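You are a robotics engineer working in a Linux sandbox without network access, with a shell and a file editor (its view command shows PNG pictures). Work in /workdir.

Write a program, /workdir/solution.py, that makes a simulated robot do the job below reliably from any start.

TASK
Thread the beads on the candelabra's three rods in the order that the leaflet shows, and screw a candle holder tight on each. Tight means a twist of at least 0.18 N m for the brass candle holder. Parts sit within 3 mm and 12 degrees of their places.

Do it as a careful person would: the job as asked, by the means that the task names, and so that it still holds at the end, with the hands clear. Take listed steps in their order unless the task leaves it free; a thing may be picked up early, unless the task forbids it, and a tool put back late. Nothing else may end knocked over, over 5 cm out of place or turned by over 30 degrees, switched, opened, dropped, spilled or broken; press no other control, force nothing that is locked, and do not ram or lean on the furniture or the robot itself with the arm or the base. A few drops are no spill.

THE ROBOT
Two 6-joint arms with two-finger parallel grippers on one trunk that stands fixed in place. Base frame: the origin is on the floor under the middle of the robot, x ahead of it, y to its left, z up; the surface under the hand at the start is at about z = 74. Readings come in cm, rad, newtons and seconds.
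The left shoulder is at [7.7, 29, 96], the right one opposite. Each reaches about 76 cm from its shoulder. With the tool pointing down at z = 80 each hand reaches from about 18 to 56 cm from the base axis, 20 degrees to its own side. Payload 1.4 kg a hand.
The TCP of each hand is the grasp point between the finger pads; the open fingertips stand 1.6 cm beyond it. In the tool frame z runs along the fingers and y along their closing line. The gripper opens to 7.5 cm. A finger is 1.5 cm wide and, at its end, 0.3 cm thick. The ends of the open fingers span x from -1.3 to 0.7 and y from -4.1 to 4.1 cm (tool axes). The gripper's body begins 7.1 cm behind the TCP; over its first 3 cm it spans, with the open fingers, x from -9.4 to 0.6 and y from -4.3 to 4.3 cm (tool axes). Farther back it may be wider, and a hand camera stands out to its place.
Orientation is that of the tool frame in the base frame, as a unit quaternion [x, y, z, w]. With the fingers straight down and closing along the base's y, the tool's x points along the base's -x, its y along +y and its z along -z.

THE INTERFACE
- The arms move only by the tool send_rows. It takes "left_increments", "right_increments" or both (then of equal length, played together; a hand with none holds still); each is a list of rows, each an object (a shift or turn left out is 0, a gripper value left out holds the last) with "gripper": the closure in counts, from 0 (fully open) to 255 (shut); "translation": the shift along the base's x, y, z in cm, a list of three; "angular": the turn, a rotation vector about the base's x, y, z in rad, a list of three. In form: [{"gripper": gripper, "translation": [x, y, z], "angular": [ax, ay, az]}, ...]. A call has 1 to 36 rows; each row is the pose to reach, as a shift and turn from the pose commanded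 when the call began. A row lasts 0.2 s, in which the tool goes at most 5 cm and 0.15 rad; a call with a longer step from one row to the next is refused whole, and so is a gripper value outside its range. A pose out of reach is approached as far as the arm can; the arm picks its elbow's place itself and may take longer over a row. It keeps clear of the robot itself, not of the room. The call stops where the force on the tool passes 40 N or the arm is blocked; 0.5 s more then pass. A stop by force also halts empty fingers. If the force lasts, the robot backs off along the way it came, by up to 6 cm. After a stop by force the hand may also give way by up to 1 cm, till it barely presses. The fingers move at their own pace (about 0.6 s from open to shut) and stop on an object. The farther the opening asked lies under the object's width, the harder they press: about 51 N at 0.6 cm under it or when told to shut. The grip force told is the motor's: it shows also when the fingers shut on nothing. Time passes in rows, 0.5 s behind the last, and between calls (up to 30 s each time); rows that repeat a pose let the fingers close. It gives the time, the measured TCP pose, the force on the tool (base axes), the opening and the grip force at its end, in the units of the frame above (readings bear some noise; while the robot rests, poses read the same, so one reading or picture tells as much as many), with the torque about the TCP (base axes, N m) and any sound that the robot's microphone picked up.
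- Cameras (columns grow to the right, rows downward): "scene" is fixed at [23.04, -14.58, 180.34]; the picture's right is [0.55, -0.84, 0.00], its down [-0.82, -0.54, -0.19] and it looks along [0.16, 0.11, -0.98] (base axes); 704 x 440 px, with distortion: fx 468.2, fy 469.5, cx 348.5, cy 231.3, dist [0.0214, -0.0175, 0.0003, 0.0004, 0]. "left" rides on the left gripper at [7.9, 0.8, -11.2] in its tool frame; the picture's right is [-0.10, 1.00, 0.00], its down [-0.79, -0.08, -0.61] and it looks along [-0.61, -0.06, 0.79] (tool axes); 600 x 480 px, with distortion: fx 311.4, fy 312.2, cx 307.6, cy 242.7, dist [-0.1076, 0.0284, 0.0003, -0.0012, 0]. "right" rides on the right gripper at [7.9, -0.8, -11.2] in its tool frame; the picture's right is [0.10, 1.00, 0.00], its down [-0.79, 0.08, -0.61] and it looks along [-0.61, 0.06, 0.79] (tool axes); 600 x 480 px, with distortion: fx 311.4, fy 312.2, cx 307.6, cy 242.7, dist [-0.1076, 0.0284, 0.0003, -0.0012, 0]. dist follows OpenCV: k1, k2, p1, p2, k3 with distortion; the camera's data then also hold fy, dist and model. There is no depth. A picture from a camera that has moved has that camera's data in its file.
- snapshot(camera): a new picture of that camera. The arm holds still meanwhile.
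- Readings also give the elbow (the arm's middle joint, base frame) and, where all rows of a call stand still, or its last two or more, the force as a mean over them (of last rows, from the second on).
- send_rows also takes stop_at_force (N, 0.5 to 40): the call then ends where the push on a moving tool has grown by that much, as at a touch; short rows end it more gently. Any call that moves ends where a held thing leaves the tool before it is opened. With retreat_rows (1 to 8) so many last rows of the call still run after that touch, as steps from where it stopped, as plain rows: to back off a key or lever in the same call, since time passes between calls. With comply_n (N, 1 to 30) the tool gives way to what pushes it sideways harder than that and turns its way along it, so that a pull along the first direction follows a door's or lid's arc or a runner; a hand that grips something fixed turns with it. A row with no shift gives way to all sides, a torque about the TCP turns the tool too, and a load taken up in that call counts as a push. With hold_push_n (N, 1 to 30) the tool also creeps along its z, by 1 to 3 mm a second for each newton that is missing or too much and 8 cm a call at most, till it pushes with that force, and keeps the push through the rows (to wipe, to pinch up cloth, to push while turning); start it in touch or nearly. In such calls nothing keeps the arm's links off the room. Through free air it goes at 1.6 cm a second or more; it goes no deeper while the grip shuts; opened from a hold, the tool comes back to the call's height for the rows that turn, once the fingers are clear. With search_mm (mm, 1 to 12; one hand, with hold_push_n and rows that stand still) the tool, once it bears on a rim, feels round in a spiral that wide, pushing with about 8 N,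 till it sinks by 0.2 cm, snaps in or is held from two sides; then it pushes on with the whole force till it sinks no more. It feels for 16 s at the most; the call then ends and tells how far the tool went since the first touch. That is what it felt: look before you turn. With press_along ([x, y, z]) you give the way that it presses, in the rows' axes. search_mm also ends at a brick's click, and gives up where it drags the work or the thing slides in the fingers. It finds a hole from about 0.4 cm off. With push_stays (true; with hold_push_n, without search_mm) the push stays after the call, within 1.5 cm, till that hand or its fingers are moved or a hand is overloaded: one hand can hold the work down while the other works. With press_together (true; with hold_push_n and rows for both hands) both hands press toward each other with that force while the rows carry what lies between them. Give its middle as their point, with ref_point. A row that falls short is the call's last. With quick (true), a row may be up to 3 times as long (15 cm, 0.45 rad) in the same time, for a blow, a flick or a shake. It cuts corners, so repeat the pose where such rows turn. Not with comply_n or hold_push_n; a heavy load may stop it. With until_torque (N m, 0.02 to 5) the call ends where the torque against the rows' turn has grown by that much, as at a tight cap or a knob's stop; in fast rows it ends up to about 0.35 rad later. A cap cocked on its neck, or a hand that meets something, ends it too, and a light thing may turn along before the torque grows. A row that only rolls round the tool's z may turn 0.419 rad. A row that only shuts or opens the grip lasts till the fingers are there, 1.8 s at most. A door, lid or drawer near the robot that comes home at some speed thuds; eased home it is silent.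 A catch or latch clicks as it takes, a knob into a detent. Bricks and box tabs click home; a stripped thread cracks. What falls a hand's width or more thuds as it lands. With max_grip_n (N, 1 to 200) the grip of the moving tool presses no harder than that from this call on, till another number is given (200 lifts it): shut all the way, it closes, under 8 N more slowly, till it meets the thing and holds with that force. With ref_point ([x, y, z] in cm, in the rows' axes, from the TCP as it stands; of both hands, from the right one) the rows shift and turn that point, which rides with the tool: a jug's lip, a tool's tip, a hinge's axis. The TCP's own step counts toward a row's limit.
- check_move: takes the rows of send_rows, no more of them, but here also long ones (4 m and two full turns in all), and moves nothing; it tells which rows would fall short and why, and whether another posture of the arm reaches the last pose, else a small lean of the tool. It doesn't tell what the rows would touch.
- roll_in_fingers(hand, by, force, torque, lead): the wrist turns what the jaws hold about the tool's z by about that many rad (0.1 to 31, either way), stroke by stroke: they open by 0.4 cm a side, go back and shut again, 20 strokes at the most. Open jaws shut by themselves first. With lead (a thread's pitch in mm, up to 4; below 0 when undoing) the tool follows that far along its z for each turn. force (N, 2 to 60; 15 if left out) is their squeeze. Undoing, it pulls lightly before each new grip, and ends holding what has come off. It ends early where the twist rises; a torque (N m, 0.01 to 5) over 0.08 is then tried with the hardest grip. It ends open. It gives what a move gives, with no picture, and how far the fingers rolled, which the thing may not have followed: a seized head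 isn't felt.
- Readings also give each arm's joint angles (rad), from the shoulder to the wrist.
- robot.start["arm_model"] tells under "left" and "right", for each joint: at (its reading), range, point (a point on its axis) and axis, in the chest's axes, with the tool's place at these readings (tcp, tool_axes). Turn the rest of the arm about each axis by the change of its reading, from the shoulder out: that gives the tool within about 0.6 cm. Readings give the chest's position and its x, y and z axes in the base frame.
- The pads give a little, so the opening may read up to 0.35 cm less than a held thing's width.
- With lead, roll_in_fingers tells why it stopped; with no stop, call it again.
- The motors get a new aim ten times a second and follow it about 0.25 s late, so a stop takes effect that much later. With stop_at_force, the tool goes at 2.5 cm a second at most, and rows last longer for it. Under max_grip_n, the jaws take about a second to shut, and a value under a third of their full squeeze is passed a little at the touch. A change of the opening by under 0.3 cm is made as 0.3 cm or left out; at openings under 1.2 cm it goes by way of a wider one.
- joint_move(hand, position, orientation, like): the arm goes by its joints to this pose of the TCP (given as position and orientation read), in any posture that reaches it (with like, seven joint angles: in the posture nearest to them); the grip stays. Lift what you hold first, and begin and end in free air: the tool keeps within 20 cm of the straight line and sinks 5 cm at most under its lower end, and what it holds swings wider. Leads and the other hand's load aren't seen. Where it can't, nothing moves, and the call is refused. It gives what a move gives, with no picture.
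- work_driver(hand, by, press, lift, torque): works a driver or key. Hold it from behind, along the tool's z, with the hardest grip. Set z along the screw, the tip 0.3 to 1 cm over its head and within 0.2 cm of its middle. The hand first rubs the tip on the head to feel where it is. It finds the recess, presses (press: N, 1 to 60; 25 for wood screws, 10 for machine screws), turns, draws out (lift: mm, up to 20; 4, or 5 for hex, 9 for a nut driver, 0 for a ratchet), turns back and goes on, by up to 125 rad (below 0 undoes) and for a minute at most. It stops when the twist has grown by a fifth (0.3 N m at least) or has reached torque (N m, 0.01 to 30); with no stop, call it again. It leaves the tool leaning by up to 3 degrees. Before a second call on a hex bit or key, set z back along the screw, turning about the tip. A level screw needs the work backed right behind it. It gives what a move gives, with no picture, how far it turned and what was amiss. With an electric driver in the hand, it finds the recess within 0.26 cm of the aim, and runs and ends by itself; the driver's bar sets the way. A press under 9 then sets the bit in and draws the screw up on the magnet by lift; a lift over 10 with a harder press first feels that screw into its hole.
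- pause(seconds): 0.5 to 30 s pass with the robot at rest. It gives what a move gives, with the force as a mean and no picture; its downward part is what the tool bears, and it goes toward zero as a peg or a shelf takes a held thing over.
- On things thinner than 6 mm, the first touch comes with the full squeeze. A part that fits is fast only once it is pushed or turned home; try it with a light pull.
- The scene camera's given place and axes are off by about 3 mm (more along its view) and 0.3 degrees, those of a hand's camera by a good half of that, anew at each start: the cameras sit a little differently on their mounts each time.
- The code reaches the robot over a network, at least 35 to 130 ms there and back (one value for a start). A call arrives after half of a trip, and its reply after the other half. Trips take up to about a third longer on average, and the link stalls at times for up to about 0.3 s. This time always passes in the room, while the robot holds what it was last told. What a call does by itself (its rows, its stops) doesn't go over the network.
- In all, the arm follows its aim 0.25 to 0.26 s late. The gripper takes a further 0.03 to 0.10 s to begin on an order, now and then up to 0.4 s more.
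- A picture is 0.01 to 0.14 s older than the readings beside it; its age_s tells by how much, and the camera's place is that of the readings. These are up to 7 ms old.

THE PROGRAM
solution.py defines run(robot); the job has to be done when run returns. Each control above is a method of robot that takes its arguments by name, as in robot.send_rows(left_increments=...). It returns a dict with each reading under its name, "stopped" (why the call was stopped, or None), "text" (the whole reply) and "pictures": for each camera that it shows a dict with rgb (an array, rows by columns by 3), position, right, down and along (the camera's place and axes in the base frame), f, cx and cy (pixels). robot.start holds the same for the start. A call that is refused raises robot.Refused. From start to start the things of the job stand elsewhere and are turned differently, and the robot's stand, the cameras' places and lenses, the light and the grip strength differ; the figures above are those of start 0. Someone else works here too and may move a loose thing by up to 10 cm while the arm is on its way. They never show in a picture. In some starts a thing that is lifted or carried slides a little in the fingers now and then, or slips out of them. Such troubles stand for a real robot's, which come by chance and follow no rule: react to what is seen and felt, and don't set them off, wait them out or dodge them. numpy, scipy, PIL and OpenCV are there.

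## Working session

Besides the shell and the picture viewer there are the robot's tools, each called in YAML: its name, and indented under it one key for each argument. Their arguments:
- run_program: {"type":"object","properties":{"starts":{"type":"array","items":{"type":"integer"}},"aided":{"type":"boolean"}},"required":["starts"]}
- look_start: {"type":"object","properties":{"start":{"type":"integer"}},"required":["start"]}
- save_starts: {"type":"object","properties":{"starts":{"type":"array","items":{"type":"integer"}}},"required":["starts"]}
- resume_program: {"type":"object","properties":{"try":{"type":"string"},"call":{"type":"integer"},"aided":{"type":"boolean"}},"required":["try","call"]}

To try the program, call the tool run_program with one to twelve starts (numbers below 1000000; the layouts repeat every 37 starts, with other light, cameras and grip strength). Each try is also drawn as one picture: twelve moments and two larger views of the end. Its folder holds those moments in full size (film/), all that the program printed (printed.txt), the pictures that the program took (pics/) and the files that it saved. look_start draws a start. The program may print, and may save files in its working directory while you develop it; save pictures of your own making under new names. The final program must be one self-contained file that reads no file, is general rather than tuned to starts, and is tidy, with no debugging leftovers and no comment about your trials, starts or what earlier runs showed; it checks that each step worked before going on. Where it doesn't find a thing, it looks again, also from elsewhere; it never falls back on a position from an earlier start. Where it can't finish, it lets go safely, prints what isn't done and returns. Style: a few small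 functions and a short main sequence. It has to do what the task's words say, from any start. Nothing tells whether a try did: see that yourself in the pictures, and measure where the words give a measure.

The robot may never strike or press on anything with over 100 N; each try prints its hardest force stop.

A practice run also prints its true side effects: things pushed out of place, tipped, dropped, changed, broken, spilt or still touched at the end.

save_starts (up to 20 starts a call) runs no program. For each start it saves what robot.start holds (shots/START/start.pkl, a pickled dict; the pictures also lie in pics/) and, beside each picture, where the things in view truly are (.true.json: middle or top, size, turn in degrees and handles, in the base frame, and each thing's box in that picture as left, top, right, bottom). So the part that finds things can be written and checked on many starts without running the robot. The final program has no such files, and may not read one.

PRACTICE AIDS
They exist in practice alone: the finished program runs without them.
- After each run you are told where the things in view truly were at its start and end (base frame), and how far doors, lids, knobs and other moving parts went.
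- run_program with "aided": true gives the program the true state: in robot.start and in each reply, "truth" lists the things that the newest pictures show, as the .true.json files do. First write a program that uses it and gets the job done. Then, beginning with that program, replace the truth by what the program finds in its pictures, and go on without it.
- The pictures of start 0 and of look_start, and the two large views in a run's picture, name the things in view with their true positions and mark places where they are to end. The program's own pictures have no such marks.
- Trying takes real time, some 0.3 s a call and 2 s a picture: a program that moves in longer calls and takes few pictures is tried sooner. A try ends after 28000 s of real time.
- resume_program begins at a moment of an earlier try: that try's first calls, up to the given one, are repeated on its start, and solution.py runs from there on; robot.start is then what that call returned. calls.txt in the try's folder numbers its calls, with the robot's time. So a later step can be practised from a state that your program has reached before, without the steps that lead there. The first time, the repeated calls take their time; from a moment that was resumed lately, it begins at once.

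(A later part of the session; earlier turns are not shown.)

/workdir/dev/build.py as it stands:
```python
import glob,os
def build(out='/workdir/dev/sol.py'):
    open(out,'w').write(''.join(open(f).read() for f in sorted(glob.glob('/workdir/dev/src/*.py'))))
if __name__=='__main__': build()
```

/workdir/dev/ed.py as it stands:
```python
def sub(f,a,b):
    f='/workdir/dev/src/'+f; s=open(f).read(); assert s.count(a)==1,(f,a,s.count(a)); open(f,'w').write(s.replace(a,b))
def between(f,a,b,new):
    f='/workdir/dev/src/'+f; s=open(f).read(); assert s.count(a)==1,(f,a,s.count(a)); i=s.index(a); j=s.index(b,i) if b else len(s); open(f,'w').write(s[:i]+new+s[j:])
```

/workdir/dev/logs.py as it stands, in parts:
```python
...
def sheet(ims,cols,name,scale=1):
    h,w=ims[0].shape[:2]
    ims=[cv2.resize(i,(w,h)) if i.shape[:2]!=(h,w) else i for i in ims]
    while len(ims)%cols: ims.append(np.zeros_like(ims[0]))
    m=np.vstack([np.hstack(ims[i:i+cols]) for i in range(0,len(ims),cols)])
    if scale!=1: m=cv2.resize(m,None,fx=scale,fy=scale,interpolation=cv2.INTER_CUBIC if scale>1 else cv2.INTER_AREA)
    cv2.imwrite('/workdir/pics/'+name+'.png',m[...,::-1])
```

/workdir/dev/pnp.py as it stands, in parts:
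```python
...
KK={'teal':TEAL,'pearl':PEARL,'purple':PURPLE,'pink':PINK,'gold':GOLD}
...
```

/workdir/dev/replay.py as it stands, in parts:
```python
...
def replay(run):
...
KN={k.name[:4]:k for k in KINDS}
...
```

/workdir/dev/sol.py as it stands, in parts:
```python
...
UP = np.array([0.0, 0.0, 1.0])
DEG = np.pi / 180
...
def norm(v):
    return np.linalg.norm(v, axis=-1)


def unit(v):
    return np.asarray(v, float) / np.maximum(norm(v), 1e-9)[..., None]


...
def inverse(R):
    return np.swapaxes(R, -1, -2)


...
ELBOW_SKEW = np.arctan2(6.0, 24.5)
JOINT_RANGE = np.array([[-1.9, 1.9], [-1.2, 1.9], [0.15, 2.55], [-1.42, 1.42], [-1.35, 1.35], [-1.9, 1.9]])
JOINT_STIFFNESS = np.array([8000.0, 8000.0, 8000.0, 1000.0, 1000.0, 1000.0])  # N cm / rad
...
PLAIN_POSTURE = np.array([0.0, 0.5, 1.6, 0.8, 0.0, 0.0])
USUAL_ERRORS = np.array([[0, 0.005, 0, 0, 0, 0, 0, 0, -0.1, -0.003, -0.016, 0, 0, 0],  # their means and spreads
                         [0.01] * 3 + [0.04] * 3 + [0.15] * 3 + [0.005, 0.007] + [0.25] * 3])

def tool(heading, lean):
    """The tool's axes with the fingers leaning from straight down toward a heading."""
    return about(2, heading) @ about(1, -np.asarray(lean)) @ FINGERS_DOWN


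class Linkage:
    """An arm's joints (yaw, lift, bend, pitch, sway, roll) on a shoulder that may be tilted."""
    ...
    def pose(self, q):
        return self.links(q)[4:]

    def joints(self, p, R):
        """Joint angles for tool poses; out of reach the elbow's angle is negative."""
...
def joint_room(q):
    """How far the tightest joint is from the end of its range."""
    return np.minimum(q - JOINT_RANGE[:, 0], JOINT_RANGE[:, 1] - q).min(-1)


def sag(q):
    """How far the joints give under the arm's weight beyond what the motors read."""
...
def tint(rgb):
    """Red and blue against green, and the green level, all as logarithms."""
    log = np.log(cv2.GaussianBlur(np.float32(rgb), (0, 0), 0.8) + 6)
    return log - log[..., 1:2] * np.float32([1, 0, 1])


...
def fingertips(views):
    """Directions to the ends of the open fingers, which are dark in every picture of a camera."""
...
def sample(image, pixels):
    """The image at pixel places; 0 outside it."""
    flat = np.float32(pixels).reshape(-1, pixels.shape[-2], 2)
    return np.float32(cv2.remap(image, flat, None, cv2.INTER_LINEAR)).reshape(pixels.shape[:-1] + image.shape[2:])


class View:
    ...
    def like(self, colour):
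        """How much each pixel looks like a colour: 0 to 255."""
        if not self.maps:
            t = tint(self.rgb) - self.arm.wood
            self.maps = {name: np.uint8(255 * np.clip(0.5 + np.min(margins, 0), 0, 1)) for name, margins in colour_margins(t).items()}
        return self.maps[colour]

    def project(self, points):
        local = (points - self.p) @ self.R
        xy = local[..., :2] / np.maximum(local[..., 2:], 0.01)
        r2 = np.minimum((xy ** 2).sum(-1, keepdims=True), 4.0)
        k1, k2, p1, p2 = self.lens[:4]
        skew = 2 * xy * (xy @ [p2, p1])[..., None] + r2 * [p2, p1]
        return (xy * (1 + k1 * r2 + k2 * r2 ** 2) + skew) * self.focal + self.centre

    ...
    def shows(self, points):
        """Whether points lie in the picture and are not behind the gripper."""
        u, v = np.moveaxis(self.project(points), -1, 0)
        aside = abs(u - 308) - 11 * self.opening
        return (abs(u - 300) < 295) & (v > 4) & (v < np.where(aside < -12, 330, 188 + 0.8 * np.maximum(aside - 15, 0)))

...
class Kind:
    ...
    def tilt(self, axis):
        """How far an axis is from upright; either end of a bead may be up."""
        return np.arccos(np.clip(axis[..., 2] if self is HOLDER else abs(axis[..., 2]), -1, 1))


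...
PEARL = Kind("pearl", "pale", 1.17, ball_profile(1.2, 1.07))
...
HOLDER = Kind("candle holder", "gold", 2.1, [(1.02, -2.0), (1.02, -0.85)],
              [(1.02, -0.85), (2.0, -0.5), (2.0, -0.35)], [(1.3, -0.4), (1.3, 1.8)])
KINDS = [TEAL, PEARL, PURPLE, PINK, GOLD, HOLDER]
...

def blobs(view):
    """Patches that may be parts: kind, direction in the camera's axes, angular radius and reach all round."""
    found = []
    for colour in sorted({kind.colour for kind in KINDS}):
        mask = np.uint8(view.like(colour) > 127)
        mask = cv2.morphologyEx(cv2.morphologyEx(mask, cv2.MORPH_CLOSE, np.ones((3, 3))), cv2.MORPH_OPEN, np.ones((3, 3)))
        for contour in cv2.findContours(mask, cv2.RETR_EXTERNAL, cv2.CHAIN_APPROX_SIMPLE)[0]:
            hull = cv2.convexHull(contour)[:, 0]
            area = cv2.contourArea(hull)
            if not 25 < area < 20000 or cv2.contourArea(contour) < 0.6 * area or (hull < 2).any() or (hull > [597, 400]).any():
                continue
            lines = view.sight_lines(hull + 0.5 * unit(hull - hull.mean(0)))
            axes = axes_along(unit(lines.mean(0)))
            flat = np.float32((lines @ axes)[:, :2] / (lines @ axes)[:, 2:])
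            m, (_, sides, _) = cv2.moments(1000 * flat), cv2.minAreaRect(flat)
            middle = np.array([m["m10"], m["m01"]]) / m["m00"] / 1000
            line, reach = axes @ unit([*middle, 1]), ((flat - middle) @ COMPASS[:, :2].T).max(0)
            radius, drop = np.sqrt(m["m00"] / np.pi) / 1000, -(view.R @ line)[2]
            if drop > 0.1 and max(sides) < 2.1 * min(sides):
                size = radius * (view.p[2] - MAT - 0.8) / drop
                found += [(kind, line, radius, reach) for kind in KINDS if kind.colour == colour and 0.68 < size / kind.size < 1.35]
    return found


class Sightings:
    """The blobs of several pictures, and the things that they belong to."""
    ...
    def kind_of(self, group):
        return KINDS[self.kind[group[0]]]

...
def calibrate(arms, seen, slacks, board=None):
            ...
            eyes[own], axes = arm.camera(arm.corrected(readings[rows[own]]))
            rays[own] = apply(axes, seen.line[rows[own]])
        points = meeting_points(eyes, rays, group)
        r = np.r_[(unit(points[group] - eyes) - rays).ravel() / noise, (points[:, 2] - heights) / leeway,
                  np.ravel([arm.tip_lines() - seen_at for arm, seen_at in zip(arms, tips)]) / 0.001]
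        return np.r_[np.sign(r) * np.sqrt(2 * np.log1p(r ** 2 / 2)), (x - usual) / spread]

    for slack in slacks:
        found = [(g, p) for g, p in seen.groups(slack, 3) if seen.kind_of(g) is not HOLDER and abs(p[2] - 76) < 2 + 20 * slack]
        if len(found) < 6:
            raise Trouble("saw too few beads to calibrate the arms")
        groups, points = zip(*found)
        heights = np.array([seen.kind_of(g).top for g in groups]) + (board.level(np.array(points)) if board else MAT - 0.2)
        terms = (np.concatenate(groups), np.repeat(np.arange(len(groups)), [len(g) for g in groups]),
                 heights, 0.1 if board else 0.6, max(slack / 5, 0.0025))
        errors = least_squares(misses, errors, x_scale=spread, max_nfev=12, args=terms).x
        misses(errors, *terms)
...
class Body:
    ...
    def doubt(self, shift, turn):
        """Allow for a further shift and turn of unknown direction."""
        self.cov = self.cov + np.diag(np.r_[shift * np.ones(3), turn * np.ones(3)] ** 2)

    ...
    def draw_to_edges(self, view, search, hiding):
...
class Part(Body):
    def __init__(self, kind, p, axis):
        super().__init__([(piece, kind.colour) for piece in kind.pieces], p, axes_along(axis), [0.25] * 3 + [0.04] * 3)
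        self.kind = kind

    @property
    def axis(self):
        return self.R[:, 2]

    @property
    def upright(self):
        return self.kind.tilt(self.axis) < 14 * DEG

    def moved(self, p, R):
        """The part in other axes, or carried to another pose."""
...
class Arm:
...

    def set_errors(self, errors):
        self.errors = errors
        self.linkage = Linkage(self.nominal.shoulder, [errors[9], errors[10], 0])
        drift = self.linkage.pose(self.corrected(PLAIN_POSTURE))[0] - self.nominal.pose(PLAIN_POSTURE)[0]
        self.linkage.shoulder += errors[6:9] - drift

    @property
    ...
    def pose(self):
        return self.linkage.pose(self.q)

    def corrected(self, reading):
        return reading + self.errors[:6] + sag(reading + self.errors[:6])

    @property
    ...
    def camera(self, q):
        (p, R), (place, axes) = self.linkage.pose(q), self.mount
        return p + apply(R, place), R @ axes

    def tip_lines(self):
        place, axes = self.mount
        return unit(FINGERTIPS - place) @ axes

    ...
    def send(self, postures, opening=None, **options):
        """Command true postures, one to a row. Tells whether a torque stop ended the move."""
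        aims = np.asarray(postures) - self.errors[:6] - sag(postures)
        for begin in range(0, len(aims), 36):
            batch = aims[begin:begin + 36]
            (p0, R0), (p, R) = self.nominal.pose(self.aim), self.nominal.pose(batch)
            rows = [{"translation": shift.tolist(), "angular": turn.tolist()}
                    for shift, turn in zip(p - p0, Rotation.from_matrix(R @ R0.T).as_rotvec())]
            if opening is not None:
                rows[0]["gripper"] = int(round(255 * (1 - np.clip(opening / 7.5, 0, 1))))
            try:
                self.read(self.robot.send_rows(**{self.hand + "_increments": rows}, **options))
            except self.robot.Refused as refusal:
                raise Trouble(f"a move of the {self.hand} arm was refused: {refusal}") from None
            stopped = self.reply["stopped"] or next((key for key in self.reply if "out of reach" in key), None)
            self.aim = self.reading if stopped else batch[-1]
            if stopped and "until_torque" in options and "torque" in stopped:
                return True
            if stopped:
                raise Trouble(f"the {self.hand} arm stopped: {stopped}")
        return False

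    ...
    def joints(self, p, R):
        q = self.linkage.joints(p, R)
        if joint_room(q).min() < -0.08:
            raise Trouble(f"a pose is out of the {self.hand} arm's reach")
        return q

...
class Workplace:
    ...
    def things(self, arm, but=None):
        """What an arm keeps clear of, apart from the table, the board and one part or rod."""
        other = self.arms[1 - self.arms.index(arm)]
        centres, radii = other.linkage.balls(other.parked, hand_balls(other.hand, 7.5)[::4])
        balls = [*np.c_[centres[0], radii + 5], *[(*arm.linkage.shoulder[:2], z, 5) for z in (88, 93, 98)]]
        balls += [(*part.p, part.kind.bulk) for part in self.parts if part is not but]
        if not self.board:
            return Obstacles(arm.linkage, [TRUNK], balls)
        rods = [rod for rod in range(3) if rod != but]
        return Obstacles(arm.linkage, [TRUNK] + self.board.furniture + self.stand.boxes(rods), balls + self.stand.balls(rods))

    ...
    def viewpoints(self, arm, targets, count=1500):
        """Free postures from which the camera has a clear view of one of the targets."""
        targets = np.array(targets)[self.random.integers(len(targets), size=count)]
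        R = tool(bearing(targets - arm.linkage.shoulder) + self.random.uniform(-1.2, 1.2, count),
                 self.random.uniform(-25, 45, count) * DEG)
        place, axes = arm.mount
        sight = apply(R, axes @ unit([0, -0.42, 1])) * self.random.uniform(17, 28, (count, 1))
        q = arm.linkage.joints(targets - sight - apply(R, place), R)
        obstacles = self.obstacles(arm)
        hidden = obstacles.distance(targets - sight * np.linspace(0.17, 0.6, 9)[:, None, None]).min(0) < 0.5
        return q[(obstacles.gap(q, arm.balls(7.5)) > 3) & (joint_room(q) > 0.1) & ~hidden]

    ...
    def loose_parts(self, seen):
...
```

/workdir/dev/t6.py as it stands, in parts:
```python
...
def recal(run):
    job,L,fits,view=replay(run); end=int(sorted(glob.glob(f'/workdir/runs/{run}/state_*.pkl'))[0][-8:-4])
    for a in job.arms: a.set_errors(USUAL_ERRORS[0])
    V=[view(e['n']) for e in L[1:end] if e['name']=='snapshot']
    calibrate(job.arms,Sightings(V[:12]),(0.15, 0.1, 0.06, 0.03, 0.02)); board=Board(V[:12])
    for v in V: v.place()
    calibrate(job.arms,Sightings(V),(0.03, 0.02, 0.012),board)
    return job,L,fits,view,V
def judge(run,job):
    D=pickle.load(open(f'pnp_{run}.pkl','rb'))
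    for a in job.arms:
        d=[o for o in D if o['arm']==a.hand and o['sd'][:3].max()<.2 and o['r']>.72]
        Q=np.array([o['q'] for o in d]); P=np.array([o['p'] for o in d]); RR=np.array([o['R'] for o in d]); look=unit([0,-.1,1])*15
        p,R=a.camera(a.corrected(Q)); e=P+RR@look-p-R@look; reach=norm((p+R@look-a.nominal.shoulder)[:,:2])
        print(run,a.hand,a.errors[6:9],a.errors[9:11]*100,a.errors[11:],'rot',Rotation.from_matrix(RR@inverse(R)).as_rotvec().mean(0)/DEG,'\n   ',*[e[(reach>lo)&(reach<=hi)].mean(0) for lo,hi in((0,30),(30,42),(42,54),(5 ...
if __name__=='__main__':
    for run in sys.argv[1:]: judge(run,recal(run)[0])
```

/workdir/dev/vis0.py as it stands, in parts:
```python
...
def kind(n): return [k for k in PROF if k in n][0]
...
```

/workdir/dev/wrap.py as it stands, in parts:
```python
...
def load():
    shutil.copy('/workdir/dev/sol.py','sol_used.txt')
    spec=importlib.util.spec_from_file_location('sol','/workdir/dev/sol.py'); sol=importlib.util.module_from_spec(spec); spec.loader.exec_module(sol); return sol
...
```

```bash
cd /workdir/dev; sed -i "s#f='/workdir/dev/src/'+f;#f='/workdir/dev/src/'+f.replace('.py','')+'.py';#" ed.py; python3 - <<'E'
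from ed import *
between('e_arm','    def set_errors','    @property\n    def q',"""    def set_errors(self, errors):
        self.errors, self.shift = errors, np.zeros(3)
        self.linkage = Linkage(self.nominal.shoulder, [errors[9], errors[10], 0])
        self.shift = errors[6:9] + self.nominal.pose(PLAIN_POSTURE)[0] - self.linkage.pose(self.corrected(PLAIN_POSTURE))[0]

""")
sub('e_arm',"""        return reading + self.errors[:6] + sag(reading + self.errors[:6])
""","""        \"\"\"The true joint angles at a reading. Near full stretch the joints can make only a part of the shift.\"\"\"
        q = reading + self.errors[:6] + sag(reading + self.errors[:6])
        p, R = self.linkage.pose(q)
        change = 1000 * (self.linkage.joints(p + self.shift / 1000, R) - q)
        return q + change / np.maximum(abs(change).max(-1, keepdims=True) / 0.18, 1)

    def reading_at(self, q):
        reading = np.array(q)
        for _ in range(10):
            reading += 0.8 * (q - self.corrected(reading))
        return reading
""")
sub('e_arm',"aims = np.asarray(postures) - self.errors[:6] - sag(postures)","aims = self.reading_at(postures)")
sub('a_core',"[0.15, 2.55]","[0.25, 2.55]")
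sub('f_world',"z, 5) for z in (88, 93, 98)","z, 6.5) for z in (88, 93, 98)")
sub('f_world',"(joint_room(q) > 0.1) & ~hidden","(joint_room(q) > 0.1) & (q[:, 2] > 0.6) & ~hidden")
E
python3 build.py; python3 t6.py 020_start14 2>&1 | grep -v -i "warn\|ret =\|print"
cat > t7.py <<'E'
from t6 import *
from pnp import KK
def truecal(run,job):
    D=pickle.load(open(f'pnp_{run}.pkl','rb'))
    for a in job.arms:
        d=[o for o in D if o['arm']==a.hand and o['sd'][:3].max()<.2 and o['r']>.72]
        Q=np.array([o['q'] for o in d]); P=np.array([o['p'] for o in d]); RR=np.array([o['R'] for o in d]); look=unit([0,-.3,1])*20
        def res(x):
            a.set_errors(x); p,R=a.camera(a.corrected(Q)); return np.c_[P+RR@look-p-R@look,Rotation.from_matrix(RR@inverse(R)).as_rotvec()/DEG]
        x=least_squares(lambda x:np.r_[(res(x)/[.1,.1,.1,.3,.3,.3]).ravel(),(x-USUAL_ERRORS[0])/USUAL_ERRORS[1],(a.tip_lines()-a.tips).ravel()/.001],USUAL_ERRORS[0],x_scale=USUAL_ERRORS[1],loss='soft_l1').x; res(x)
        print(run,a.hand,x[:6],x[6:9],x[9:11]*100,x[11:])
    return D
if __name__=='__main__':
  S={}
  for run in sys.argv[1:]:
    job,L,fits,view=replay(run); V=[view(e['n']) for e in L[1:68] if e['name']=='snapshot']
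    for a in job.arms: a.tips=fingertips([v for v in V if v.arm is a])
    D={o['n']:o for o in truecal(run,job)}
    for v in V:
        if v.n not in D: continue
        v.p,v.R=D[v.n]['p'],D[v.n]['R']
        for k,line,rad,reach in blobs(v):
            for t in v.truth:
                if KK.get(kind(t['name'])) is k:
                    d=t['centre']-v.p; e=norm(d)*(v.R@line)-d
                    if norm(e)<.8: up=UP-unit(d)*unit(d)[2]; S.setdefault((k.name,t['centre'][2]-k.top>74.5),[]).append([e@up,up@up,norm(e)])
  for k,s in sorted(S.items()): s=np.array(s); print(k,len(s),'z bias %.2f'%(s[:,0].sum()/s[:,1].sum()),'rms %.2f'%np.sqrt((s[:,2]**2).mean()))
E
python3 t7.py 020_start14 020_start0 020_start7 020_start1
```

```text
020_start14 left [-0.05  0.18 -0.26] [-0.21 -0.95] [ 0.03  0.3  -0.14] rot [0.43 0.05 0.16] 
    [-0.16 -0.28  0.36] [-0.05 -0.4   0.3 ] [-0.08 -0.34  0.24] [-0.09 -0.2   0.09] [0.18 0.15 0.17]
020_start14 right [-0.08  0.21  0.26] [-1.03 -0.85] [-0.09  0.04 -0.01] rot [ 0.24 -0.23  0.12] 
    [nan nan nan] [-0.06 -0.21 -0.12] [ 0.06 -0.24  0.1 ] [ 0.11 -0.21  0.04] [0.16 0.13 0.2 ]
020_start14 left [0.   0.   0.   0.1  0.   0.03] [-0.16 -0.06  0.15] [ 0.43 -1.24] [ 0.02  0.25 -0.07]
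020_start14 right [-0.01  0.01  0.    0.06  0.02  0.05] [-0.11  0.01  0.11] [-0.44 -0.9 ] [-0.08  0.03 -0.01]
020_start0 left [ 0.    0.    0.    0.08 -0.01 -0.05] [-0.09  0.13  0.12] [ 0.92 -1.7 ] [ 0.25  0.2  -0.19]
020_start0 right [-0.02 -0.01  0.    0.03  0.08 -0.04] [-0.01  0.13  0.12] [-0.69 -0.74] [ 0.05  0.19 -0.06]
020_start7 left [ 0.01  0.01 -0.01 -0.05 -0.02 -0.02] [-0.08  0.02 -0.  ] [ 0.3  -2.26] [-0.18  0.08  0.31]
020_start7 right [-0.   -0.    0.   -0.    0.01  0.04] [-0.08 -0.02  0.  ] [-0.19 -0.98] [-0.12  0.04  0.12]
020_start1 left [ 0.01  0.01 -0.01 -0.04 -0.02 -0.02] [0.03 0.01 0.01] [ 0.35 -1.75] [-0.41 -0.02  0.34]
020_start1 right [ 0.01  0.    0.   -0.01 -0.02  0.04] [-0.03 -0.06  0.04] [ 0.06 -1.89] [-0.19  0.07 -0.13]
('gold spacer', np.False_) 25 z bias 0.06 rms 0.16
('gold spacer', np.True_) 130 z bias 0.00 rms 0.14
('pearl', np.False_) 43 z bias 0.33 rms 0.34
('pearl', np.True_) 64 z bias 0.33 rms 0.30
('pink bead', np.False_) 13 z bias 0.02 rms 0.11
('pink bead', np.True_) 132 z bias -0.05 rms 0.13
('purple bead', np.False_) 5 z bias 0.21 rms 0.16
('purple bead', np.True_) 96 z bias 0.04 rms 0.11
('teal bead', np.True_) 154 z bias 0.01 rms 0.11
```

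```bash
cd /workdir/dev; python3 - <<'E'
from ed import *
between('a_core','USUAL_ERRORS =','\n\n\ndef tool',"""USUAL_ERRORS = np.array([[0, 0.004, 0, 0, 0, 0, -0.06, 0, 0.06, 0, -0.0145, 0, 0, 0],  # their means and spreads
                         [0.01] * 3 + [0.045] * 3 + [0.08] * 3 + [0.005, 0.005] + [0.2] * 3])""")
sub('c_parts',"seen.kind_of(g) is not HOLDER and","seen.kind_of(g) not in (PEARL, HOLDER) and")
E
python3 build.py; python3 t6.py 020_start14 020_start0 020_start7 020_start1 2>&1 | grep -v -i "warn\|ret =\|print"
```

```text
020_start14 left [-0.02  0.04 -0.02] [ 0.64 -1.04] [ 0.03  0.29 -0.13] rot [0.09 0.27 0.11] 
    [-0.17 -0.07  0.24] [-0.04 -0.18  0.17] [-0.08 -0.17  0.06] [-0.2  -0.14 -0.03] [0.17 0.14 0.17]
020_start14 right [-0.06  0.12  0.2 ] [-0.76 -0.98] [-0.08  0.05 -0.03] rot [ 0.15 -0.23  0.16] 
    [nan nan nan] [-0.09 -0.11 -0.13] [ 0.01 -0.15  0.09] [ 0.05 -0.13  0.04] [0.15 0.14 0.2 ]
020_start0 left [-0.12  0.03  0.01] [ 0.76 -1.87] [ 0.3   0.24 -0.29] rot [0.09 0.12 0.04] 
    [-0.02 -0.02  0.04] [ 0.05  0.07 -0.02] [0.06 0.05 0.04] [ 0.01  0.14 -0.12] [0.1 0.1 0.1]
020_start0 right [-0.02 -0.01  0.06] [-0.49 -1.38] [ 0.1   0.2  -0.14] rot [0.01 0.15 0.02] 
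    [ 0.05  0.2  -0.24] [ 0.03  0.13 -0.11] [0.08 0.11 0.02] [ 0.1   0.15 -0.05] [0.09 0.13 0.13]
020_start7 left [-0.06  0.03 -0.03] [ 0.36 -2.06] [-0.21  0.08  0.37] rot [0.06 0.02 0.1 ] 
    [-0.04  0.06  0.04] [-0.1   0.    0.11] [-0.12 -0.    0.06] [-0.11 -0.03  0.01] [0.1  0.08 0.1 ]
020_start7 right [-0.06 -0.04 -0.07] [ 0.07 -1.44] [-0.11  0.04  0.13] rot [-0.21  0.15  0.07] 
    [-0.08  0.09  0.05] [-0.01  0.    0.03] [-0.01  0.03  0.06] [nan nan nan] [0.08 0.11 0.07]
020_start1 left [-0.04 -0.01 -0.07] [ 0.05 -1.53] [-0.4  -0.02  0.33] rot [ 0.08 -0.2  -0.03] 
    [ 0.02  0.04 -0.01] [ 0.03 -0.01  0.05] [ 0.1   0.04 -0.04] [nan nan nan] [0.07 0.09 0.08]
020_start1 right [-0.08  0.02  0.04] [ 0.12 -1.83] [-0.18  0.06 -0.16] rot [-0.02 -0.2  -0.27] 
    [ 0.07  0.02 -0.05] [ 0.09 -0.08 -0.05] [0.12 0.02 0.01] [ 0.1  -0.14  0.11] [0.07 0.09 0.11]
```

```bash
cd /workdir/dev; cat > t8.py <<'E'
from t6 import *
S={}
for run in sys.argv[1:]:
    job,L,fits,view,V=recal(run); pickle.dump([a.errors for a in job.arms],open(f'cal_{run}.pkl','wb'))
    for f in fits:
        if f['hand'] or f['name']=='stand' or f['p'][2]>77.3: continue
        v=view(f['n']); k=KN[f['name']]; c=[t['centre'] for t in v.truth if norm(t['centre']-f['p'])<2]; p=np.r_[(c[0] if c else f['p'])[:2],f['p'][2]]
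        b=Part(k,p,UP); b.doubt(.6,0); r=b.draw_to_edges(v,10,()); b.doubt(.6,0); r=b.draw_to_edges(v,4,())
        S.setdefault((k.name,p[2]-k.top>74.5,run[4:]),[]).append([norm(b.p-v.p)-norm(p-v.p),r,310*k.radius*(1/norm(b.p-v.p)-1/norm(p-v.p))])
for k,s in sorted(S.items()): s=np.array(s); print(k[0],int(k[1]),k[2],len(s),np.mean(s,0),s.std(0),'min share %.2f'%s[:,1].min())
print({t['name']:t['size'] for t in v.truth})
E
python3 t8.py 020_start14 020_start0 020_start7 020_start1
```

```text
candle holder 0 start0 2 [ 0.03  0.91 -0.04] [0.04 0.02 0.07] min share 0.89
candle holder 1 start0 4 [ 0.11  0.79 -0.23] [0.01 0.02 0.06] min share 0.76
candle holder 1 start1 6 [ 0.17  0.96 -0.34] [0.08 0.04 0.11] min share 0.88
gold spacer 0 start0 2 [-0.17  0.97  0.15] [0.16 0.01 0.14] min share 0.95
gold spacer 1 start0 6 [ 0.07  0.87 -0.06] [0.04 0.05 0.03] min share 0.80
gold spacer 1 start1 8 [ 0.08  0.85 -0.08] [0.2  0.07 0.2 ] min share 0.75
gold spacer 1 start14 6 [ 0.2   0.9  -0.18] [0.13 0.04 0.12] min share 0.83
gold spacer 1 start7 22 [ 0.03  0.31 -0.03] [0.13 0.32 0.11] min share 0.08
pearl 0 start0 4 [-0.02  0.72  0.01] [0.15 0.03 0.2 ] min share 0.66
pearl 0 start1 2 [ 0.16  0.71 -0.23] [0.06 0.   0.11] min share 0.71
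pearl 0 start14 15 [ 0.07  0.63 -0.08] [0.29 0.16 0.38] min share 0.11
pearl 0 start7 4 [-0.01  0.68  0.01] [0.11 0.09 0.15] min share 0.54
pearl 1 start0 4 [ 0.    0.88 -0.01] [0.09 0.09 0.11] min share 0.74
pearl 1 start1 8 [ 0.01  0.82 -0.01] [0.17 0.09 0.24] min share 0.69
pearl 1 start14 4 [ 0.02  0.86 -0.02] [0.04 0.07 0.05] min share 0.76
pearl 1 start7 4 [ 0.05  0.65 -0.06] [0.05 0.14 0.06] min share 0.47
pink bead 0 start0 2 [ 0.1   0.92 -0.14] [0.02 0.02 0.04] min share 0.91
pink bead 1 start0 4 [-0.18  0.91  0.23] [0.1  0.06 0.1 ] min share 0.81
pink bead 1 start1 6 [-0.18  0.92  0.25] [0.06 0.04 0.07] min share 0.85
pink bead 1 start14 4 [-0.13  0.93  0.17] [0.02 0.07 0.02] min share 0.82
pink bead 1 start7 6 [-0.03  0.9   0.03] [0.11 0.07 0.15] min share 0.79
purple bead 0 start14 2 [ 0.14  0.96 -0.14] [0.05 0.01 0.03] min share 0.95
purple bead 1 start0 6 [ 0.07  0.87 -0.09] [0.17 0.09 0.2 ] min share 0.67
purple bead 1 start1 6 [ 0.1   0.87 -0.16] [0.3  0.07 0.34] min share 0.79
purple bead 1 start14 4 [ 0.29  0.9  -0.31] [0.27 0.07 0.27] min share 0.81
purple bead 1 start7 6 [ 0.05  0.88 -0.06] [0.14 0.04 0.17] min share 0.81
teal bead 1 start0 6 [ 0.04  0.85 -0.07] [0.08 0.07 0.14] min share 0.74
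teal bead 1 start1 6 [ 0.09  0.87 -0.17] [0.11 0.07 0.21] min share 0.77
teal bead 1 start14 7 [ 0.31  0.89 -0.49] [0.28 0.04 0.45] min share 0.85
teal bead 1 start7 6 [ 0.22  0.85 -0.43] [0.2  0.04 0.41] min share 0.78
{'candelabra base': [23.0, 8.4, 16.7], 'gold spacer bead': [1.9, 1.9, 1.1], 'large cream pearl': [2.4, 2.4, 2.1], 'purple barrel bead': [2.0, 2.0, 2.6], 'large teal bead': [3.2, 3.2, 3.0], 'pink faceted bead': [2.6, 2.6, 1.8]}
```

```bash
cd /workdir/dev; cat > t9.py <<'E'
from t6 import *
def rep(run):
    job,L,fits,view=replay(run)
    if os.path.exists(f'cal_{run}.pkl'):
        for a,e in zip(job.arms,pickle.load(open(f'cal_{run}.pkl','rb'))): a.set_errors(e)
    return job,L,fits,view
if __name__=='__main__':
  job,L,fits,view=rep(sys.argv[1])
  for f in fits:
    if f['hand'] and int(sys.argv[2])<=f['n']+1<=int(sys.argv[3]):
        v=view(f['n']); p,R=v.pose
        print(f['n']+1,f['name'],'%.2f'%f['r'],f['p'],'est tilt %.0f'%(np.arccos(abs((R@f['R'])[2,2]))/DEG),v.opening,[((t['centre']-p)@R,t['tilt']) for t in v.truth if norm(t['centre']-p)<3 and 'base' not in t['name']])
E
python3 t9.py 020_start14 620 915; for r in 0 1 7 14; do awk '/pick/{k=substr($4,1,4)} /tighten/{k="T"} / grip /{if(k!="T")s[k]=s[k]" "$3} END{for(i in s)printf "%s:%s | ",i,s[i]; print ""}' ../runs/020_start$r/trace.txt; done; python3 show.py z 020_start14 629 631 638 802 804 811 833 869; python3 replay.py 020_start14 793 802 l
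```

```text
629 pear 0.00 [-0.1  -0.    0.84] est tilt 1 2.18 [(array([-0.61, -0.3 ,  1.75]), 177)]
631 pear 0.67 [-0.6   0.05  1.4 ] est tilt 0 2.18 [(array([-0.79, -0.06,  1.55]), 177)]
633 pear 0.69 [-0.77  0.01  1.69] est tilt 0 2.18 [(array([-0.78, -0.17,  1.43]), 178)]
638 pear 0.81 [-0.86  0.    1.87] est tilt 1 2.18 [(array([-0.67, -0.14,  1.48]), 178)]
650 pear 0.82 [-0.91 -0.01  1.95] est tilt 1 2.17 [(array([-0.8 , -0.18,  1.39]), 178)]
675 teal 0.97 [-0.3   0.02  1.11] est tilt 1 3.04 [(array([0.17, 0.06, 1.06]), 1)]
677 teal 0.97 [-0.36  0.01  1.19] est tilt 2 3.04 [(array([-0.47, -0.15,  1.01]), 1)]
679 teal 1.00 [-0.35  0.01  1.17] est tilt 1 3.04 [(array([-0.48, -0.24,  0.97]), 1)]
682 teal 0.99 [-0.35  0.01  1.17] est tilt 1 3.04 [(array([-0.44,  0.02,  1.01]), 1)]
690 teal 0.96 [-0.37  0.01  1.19] est tilt 1 3.04 [(array([-0.46,  0.01,  1.04]), 1)]
703 purp 0.84 [-0.18  0.02  1.04] est tilt 1 1.86 []
705 purp 0.87 [-0.24  0.02  1.12] est tilt 4 1.86 []
707 purp 0.90 [-0.26  0.02  1.14] est tilt 0 1.86 []
711 purp 0.86 [-0.26  0.02  1.15] est tilt 0 1.86 []
720 purp 0.94 [-0.27  0.02  1.16] est tilt 0 1.86 []
737 purp 0.90 [-0.18  0.02  1.19] est tilt 0 1.86 [(array([-0.2 , -0.2 ,  1.23]), 0)]
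739 purp 0.92 [-0.27  0.01  1.33] est tilt 2 1.86 [(array([-0.26, -0.2 ,  1.15]), 2)]
741 purp 0.97 [-0.27  0.01  1.33] est tilt 0 1.86 [(array([-0.26, -0.33,  1.07]), 0)]
744 purp 0.90 [-0.31 -0.    1.4 ] est tilt 1 1.86 [(array([-0.35, -0.35,  1.08]), 1)]
753 purp 0.98 [-0.31 -0.    1.39] est tilt 0 1.86 [(array([-0.35, -0.23,  1.11]), 1)]
802 pear 0.00 [ 0.46 -0.    0.85] est tilt 1 2.08 [(array([0.01, 0.02, 1.99]), 4)]
804 pear 0.49 [0.35 0.06 0.88] est tilt 1 2.08 [(array([-0.16,  0.03,  1.8 ]), 3)]
806 pear 0.00 [0.35 0.   0.88] est tilt 0 2.08 [(array([-0.15, -0.17,  1.74]), 2)]
811 pear 0.52 [0.19 0.04 1.23] est tilt 1 2.08 [(array([-0.21, -0.09,  1.76]), 3)]
828 pear 0.56 [0.03 0.03 1.58] est tilt 1 2.07 [(array([-0.18, -0.14,  1.72]), 3)]
833 pear 0.66 [-0.11  0.03  1.88] est tilt 0 2.07 [(array([-0.14, -0.12,  1.76]), 3)]
846 pear 0.66 [-0.17  0.02  1.98] est tilt 0 2.07 [(array([-0.24, -0.15,  1.78]), 4)]
849 pear 0.71 [-0.19  0.02  2.04] est tilt 0 2.07 [(array([-0.14,  0.04,  1.78]), 4)]
865 pear 0.74 [-0.2   0.02  2.07] est tilt 1 2.07 [(array([-0.12, -0.13,  1.81]), 4)]
869 pear 0.72 [-0.21  0.01  2.09] est tilt 0 2.07 [(array([-0.18, -0.15,  1.75]), 3)]
882 pear 0.74 [-0.22  0.    2.14] est tilt 1 2.06 [(array([-0.12, -0.18,  1.8 ]), 5)]
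886 pear 0.78 [-0.21  0.01  2.14] est tilt 0 2.06 [(array([-0.17, -0.06,  1.83]), 5)]
903 pear 0.75 [-0.23  0.02  2.15] est tilt 1 2.06 [(array([-0.17, -0.15,  1.85]), 4)]
905 pear 0.71 [-0.2   0.02  2.1 ] est tilt 0 2.06 [(array([-0.17,  0.09,  1.72]), 4)]
910 pear 0.73 [-0.19  0.02  2.08] est tilt 1 2.06 [(array([-0.15, -0.09,  1.81]), 4)]
gold: 1.76 1.74 1.76 1.75 | cand: 2.51 2.49 2.52 | pear: 2.24 2.25 2.21 2.21 | pink: 2.46 2.44 2.45 | purp: 1.88 1.88 1.86 | teal: 3.02 3.00 3.01 | 
gold: 1.74 1.74 1.74 1.77 | cand: 2.49 2.49 2.49 | pear: 2.25 2.19 2.25 2.19 2.22 | pink: 2.46 2.43 2.46 | purp: 1.86 1.86 1.86 | teal: 3.00 3.00 3.00 | 
gold: 1.74 1.74 1.74 | pear: 2.24 2.21 2.21 2.21 | pink: 2.49 2.41 2.44 | purp: 1.85 1.85 1.85 | teal: 3.02 3.00 3.05 | 
gold: 1.77 1.75 1.76 | pear: 2.23 2.24 0.00 0.00 2.18 2.09 | pink: 2.46 2.44 | purp: 1.86 1.86 1.86 | teal: 3.01 3.01 3.04 | 
793 4 [-0.32  0.24 -3.29]  p [49.33 54.94 77.7 ] F [-0.4, -0.2, 1.0] [0.0, 0.04, 0.01] w 4.0 0.0 
794 snapshot
795 2 [-0.06  0.02 -1.95]  p [49.23 54.91 76.09] F [2.6, 0.7, 3.2] [-0.08, 0.02, -0.01] w 3.99 0.1 
796 1 [ 0.04  0.03 -0.33]  p [49.25 54.88 76.07] F [-0.9, -1.1, 3.2] [-0.04, -0.05, -0.01] w 3.99 0.1 
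797 1 [ 0.02  0.07 -0.31]  p [49.28 54.87 76.02] F [1.4, 0.6, 5.4] [-0.05, -0.06, -0.08] w 3.98 0.1 
798 1 [-0.01  0.08 -0.26]  p [49.23 54.95 75.96] F [-0.2, -2.3, 7.8] [-0.09, 0.12, 0.05] w 3.99 0.4 
799 1 [ 0.04 -0.01 -0.21]  p [49.24 54.93 75.96] F [-3.4, -0.8, 6.1] [-0.07, -0.06, -0.07] w 3.98 0.0 
800 2 [-0. -0. -0.] 255 p [49.94 55.03 75.95] F [-0.2, -1.0, 5.1] [-0.06, 0.12, -0.06] w 2.09 57.4 
801 6 [-0.66 -1.05  4.85]  p [48.53 54.14 78.92] F [5.5, 2.6, -0.9] [-0.01, -0.04, 0.0] w 2.08 58.1 
802 snapshot
```

View /workdir/pics/a.png

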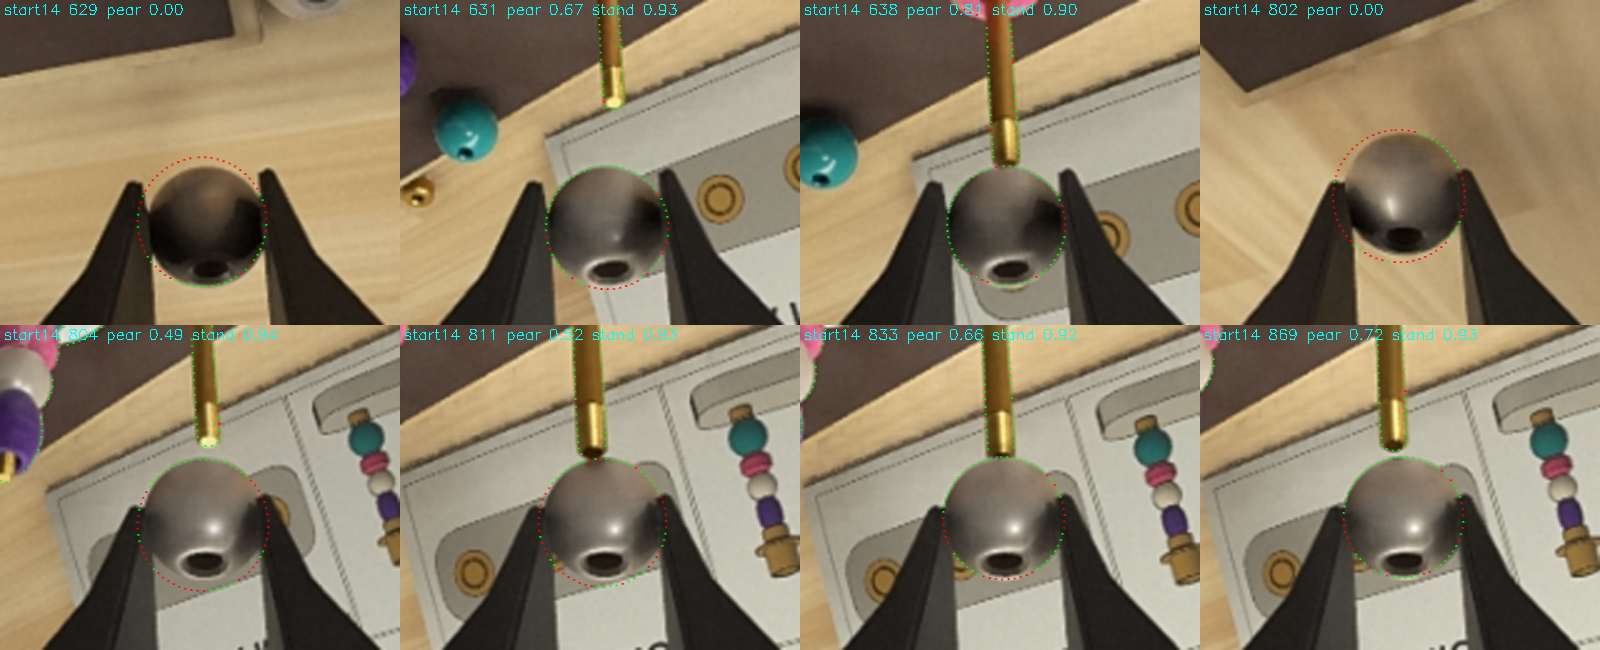

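```bash
cd /workdir/dev; cat > t10.py <<'E'
from t9 import *
job,L,fits,view=rep('020_start14'); P=np.array([61.8,25.3,75.2]); ims=[]
for e in L[923:1030]:
    if e['name']=='snapshot':
        v=view(e['n'])
        if v.shows(P):
            u=v.project(P); a=cv2.getRectSubPix(v.rgb,(64,64),tuple(u)); b=cv2.getRectSubPix(v.like('pale'),(64,64),tuple(u))
            hit=[k for k,line,*_ in blobs(v) if norm(v.R@line-unit(P-v.p))<.03]
            im=np.vstack([a,np.dstack([b,b,b*(not hit)])]); ims.append(im)
print(len(ims)); sheet(ims[:24],12,'a',2)
E
python3 t10.py
```

```text
24
```

View /workdir/pics/a.png

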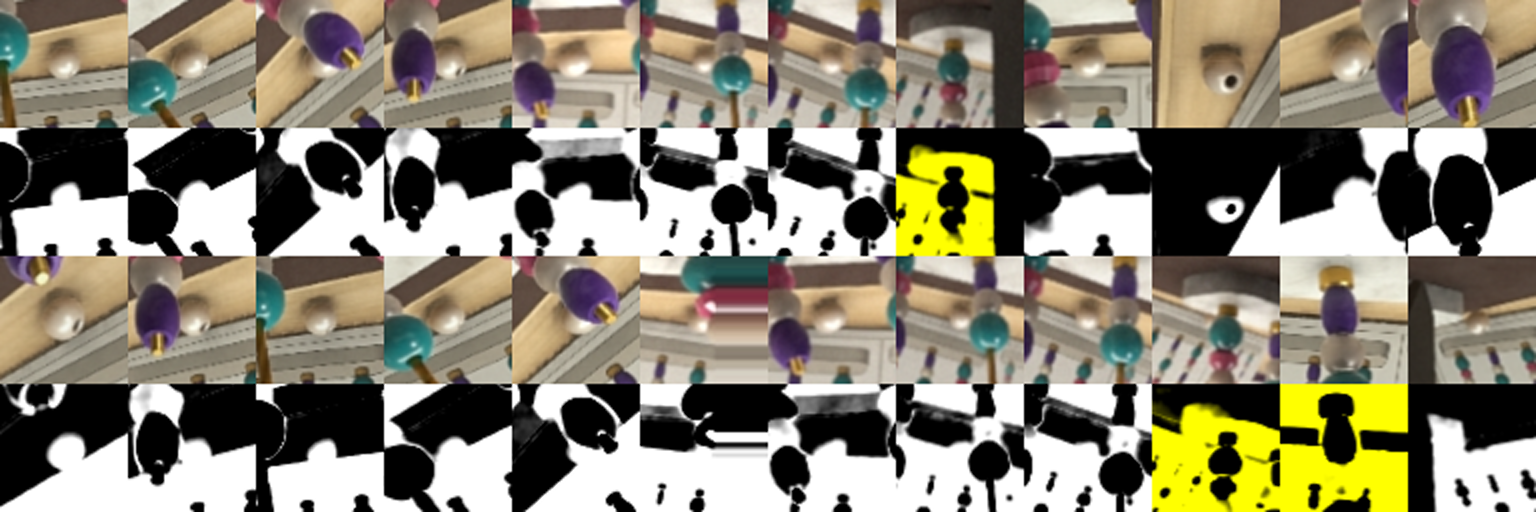

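```bash
cd /workdir/dev; cat > t10.py <<'E'
from t9 import *
job,L,fits,view=rep('020_start14'); P=np.array([61.8,25.3,75.2]); ims=[]
for e in L[923:1030]:
    if e['name']=='snapshot':
        v=view(e['n'])
        if v.shows(P):
            u=v.project(P); a=cv2.getRectSubPix(v.rgb,(64,64),tuple(u)); t=tint(a)-v.arm.wood
            g=lambda x:cv2.applyColorMap(np.uint8(np.clip(x,0,1)*255),cv2.COLORMAP_TURBO)[...,::-1]
            ims.append(np.vstack([a,g(t[...,0]/.3+1),g(t[...,2]/.4)]))
sheet([ims[i] for i in (0,1,3,4,8,9,10,12,13,14,15,18)],12,'a',2)
for run in ('020_start14','020_start0','020_start1','020_start7'):
    job,L,fits,view=rep(run); S={}
    for e in L[1:68]:
        if e['name']!='snapshot': continue
        v=view(e['n']); t=tint(v.rgb)-v.arm.wood; m,ax,h=job.board.furniture[0]
        for k,pts in (('pearl',[np.add(x['centre'],[0,0,.4]) for x in v.truth if 'pearl' in x['name']]),('marble',[job.stand.p+job.stand.R@[x,y,0] for x in(-3,3) for y in(-4,4)]),('paper',[m+ax@[-5,y,-12] for y in(-15,-5,5,15)])):
            for p in pts:
                if v.shows(p): S.setdefault((k,v.arm.hand),[]).append(np.median(sample(t,v.project(p+.55*COMPASS@v.R.T)),0))
    print(run,*[f'{k[0]} {k[1][0]} {np.percentile(np.array(s)[:,0],[10,90])} {np.percentile(np.array(s)[:,2],[10,90])}' for k,s in sorted(S.items())],sep='\n  ')
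E
python3 t10.py
```

```text
020_start14
  marble l [-0.15 -0.13] [0.22 0.24]
  marble r [-0.15 -0.12] [0.2  0.24]
  paper l [-0.11 -0.11] [0.2  0.21]
  paper r [-0.11 -0.09] [0.18 0.22]
  pearl l [-0.09 -0.02] [0.14 0.19]
  pearl r [-0.08 -0.06] [0.14 0.2 ]
020_start0
  marble l [-0.14 -0.11] [0.19 0.22]
  marble r [-0.16 -0.14] [0.22 0.24]
  paper l [-0.11 -0.08] [0.14 0.19]
  paper r [-0.12  0.03] [-0.02  0.21]
  pearl l [-0.08 -0.05] [0.14 0.19]
  pearl r [-0.08 -0.05] [0.14 0.19]
020_start1
  marble l [-0.18 -0.14] [0.24 0.27]
  marble r [-0.15 -0.1 ] [0.18 0.24]
  paper l [-0.12 -0.09] [0.15 0.21]
  paper r [-0.13 -0.11] [0.17 0.2 ]
  pearl l [-0.09 -0.05] [0.16 0.2 ]
  pearl r [-0.12 -0.06] [0.13 0.22]
020_start7
  marble l [-0.16 -0.11] [0.22 0.28]
  marble r [-0.15 -0.12] [0.21 0.26]
  paper l [-0.11 -0.08] [0.15 0.2 ]
  paper r [-0.13 -0.09] [0.16 0.21]
  pearl l [-0.08 -0.05] [0.16 0.19]
  pearl r [-0.09 -0.04] [0.14 0.21]
```

View /workdir/pics/a.png

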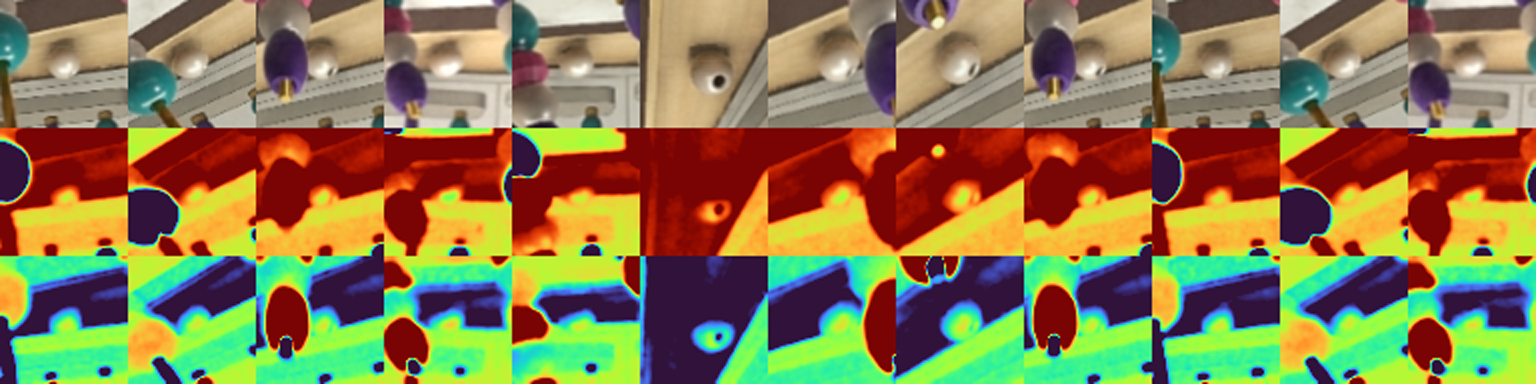

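```bash
cd /workdir/dev; python3 - <<'E'
from ed import *
sub('c_parts','''def blobs(view):''','''def patches(like):
    """Contours of the patches of a colour, and of what sticks out from the large ones."""
    mask = cv2.morphologyEx(np.uint8(like > 127), cv2.MORPH_CLOSE, np.ones((3, 3)))
    filled = cv2.morphologyEx(mask, cv2.MORPH_CLOSE, np.ones((3, 3)))
    holes = cv2.connectedComponentsWithStats(1 - mask)
    filled = mask | (holes[2][holes[1], cv2.CC_STAT_AREA] < 2000)
    core = cv2.distanceTransform(filled, cv2.DIST_L2, 5) > 45
    mask = cv2.morphologyEx(mask * (cv2.distanceTransform(np.uint8(~core), cv2.DIST_L2, 5) > 46), cv2.MORPH_OPEN, np.ones((3, 3)))
    return cv2.findContours(mask, cv2.RETR_EXTERNAL, cv2.CHAIN_APPROX_SIMPLE)[0]


def blobs(view):''')
between('c_parts','        mask = np.uint8(view.like(colour) > 127)','            hull =','        for contour in patches(view.like(colour)):\n')
E
python3 build.py; cat > t11.py <<'E'
from t9 import *
from pnp import KK
def check(run,a,b,cache={}):
    if run not in cache: cache.clear(); cache[run]=rep(run)
    job,L,fits,view=cache[run]; V=[view(e['n']) for e in L[a:b] if e['name']=='snapshot']; T={}
    for v in V:
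        for t in v.truth:
            if kind(t['name']) in KK and t['centre'][2]<77.4: T[tuple(t['centre'])]=t
    try: P=job.loose_parts(Sightings(V))
    except Trouble: P=[]
    s=''
    for p in P:
        m=[c for c in T if norm(c-p.p)<2 and KK[kind(T[c]['name'])] is p.kind]; tl=p.kind.tilt(p.axis)/DEG
        if m:
            t=T.pop(m[0]); tt=min(t['tilt'],180-t['tilt'])
            if norm(m[0]-p.p)>.35 or abs(tl-tt)>10 or tt>10: s+=' %s%s err %.2f tilt %d/%d;'%(p.kind.name[:4],p.p[:2].round(),norm(m[0]-p.p),tl,tt)
        elif p.kind is not HOLDER: s+=' extra %s%s;'%(p.kind.name[:4],p.p[:2].round())
    print(run,a,[sum(p.kind is k for p in P) for k in KINDS],s,'MISSED',[(t['name'][6:11],c[:2]) for c,t in T.items() if sum(v.shows(np.array(c)) for v in V)>2])
if __name__=='__main__':
    for r in (0,1,7,14): check(f'020_start{r}',1,68)
    for a,b in ((381,389),(393,443),(445,453),(459,509),(521,529),(759,767),(769,777),(923,973),(979,1030)): check('020_start14',a,b)
E
python3 t11.py
```

```text
020_start0 1 [3, 4, 3, 3, 4, 3]  MISSED []
020_start1 1 [3, 4, 3, 3, 4, 3]  extra pear[56. -4.]; pink[34. 47.] err 0.35 tilt 0/0; pear[28. 55.] err 0.33 tilt 52/60; extra purp[24. 29.]; MISSED []
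020_start7 1 [3, 4, 3, 3, 4, 3]  MISSED []
020_start14 1 [3, 4, 3, 3, 4, 3]  extra purp[34. 36.]; pink[27. 50.] err 0.17 tilt 59/55; MISSED []
020_start14 381 [0, 1, 0, 0, 0, 0]  pear[50. 56.] err 0.67 tilt 0/0; MISSED [('cream', (54.8, 48.2))]
020_start14 393 [1, 1, 2, 1, 1, 3]  extra purp[34. 36.]; pink[27. 50.] err 0.08 tilt 59/55; MISSED [('cream', (49.5, 55.5))]
020_start14 445 [0, 2, 0, 0, 0, 0]  pear[50. 56.] err 0.62 tilt 0/0; pear[55. 48.] err 0.60 tilt 0/0; MISSED []
020_start14 459 [1, 2, 2, 1, 1, 3]  extra purp[34. 36.]; pear[55. 49.] err 0.52 tilt 0/0; pink[27. 50.] err 0.21 tilt 59/55; pear[50. 56.] err 0.87 tilt 0/0; MISSED []
020_start14 521 [0, 1, 0, 0, 0, 0]  pear[57. 50.] err 1.17 tilt 0/0; MISSED [('cream', (49.5, 55.5))]
020_start14 759 [0, 1, 0, 0, 0, 0]  pear[50. 56.] err 0.92 tilt 0/0; MISSED []
020_start14 769 [0, 0, 0, 0, 0, 0]  MISSED [('cream', (49.5, 55.5))]
020_start14 923 [0, 0, 0, 1, 1, 3]  pink[27. 50.] err 0.24 tilt 60/55; MISSED [('cream', (61.8, 25.3))]
020_start14 979 [0, 0, 0, 1, 1, 3]  pink[27. 50.] err 0.08 tilt 52/55; MISSED [('cream', (61.8, 25.3))]
```

```bash
cd /workdir/dev; cat > t10.py <<'E'
from t9 import *
ims=[]
for run,rs in (('020_start14',((381,389),(445,453),(521,529),(759,777))),('020_start7',((30,68),))):
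  job,L,fits,view=rep(run)
  for a,b in rs:
   for e in L[a:b]:
    if e['name']=='snapshot':
      v=view(e['n'])
      for t in v.truth:
        P=np.array(t['centre'])
        if 'pearl' in t['name'] and P[2]<75.5 and v.shows(P):
            u=v.project(P); a=cv2.getRectSubPix(v.rgb,(64,64),tuple(u)); b=cv2.getRectSubPix(v.like('pale'),(64,64),tuple(u))
            hit=[k for k,line,*_ in blobs(v) if norm(v.R@line-unit(P-v.p))<.05 and k is PEARL]
            im=np.vstack([a,np.dstack([b,b,b*(not hit)])]); im[31:33,31:33]=im[95:97,31:33]=(255,0,0); ims.append(im)
print(len(ims)); sheet(ims[:48],12,'a',2)
E
python3 t10.py
```

```text
43
```

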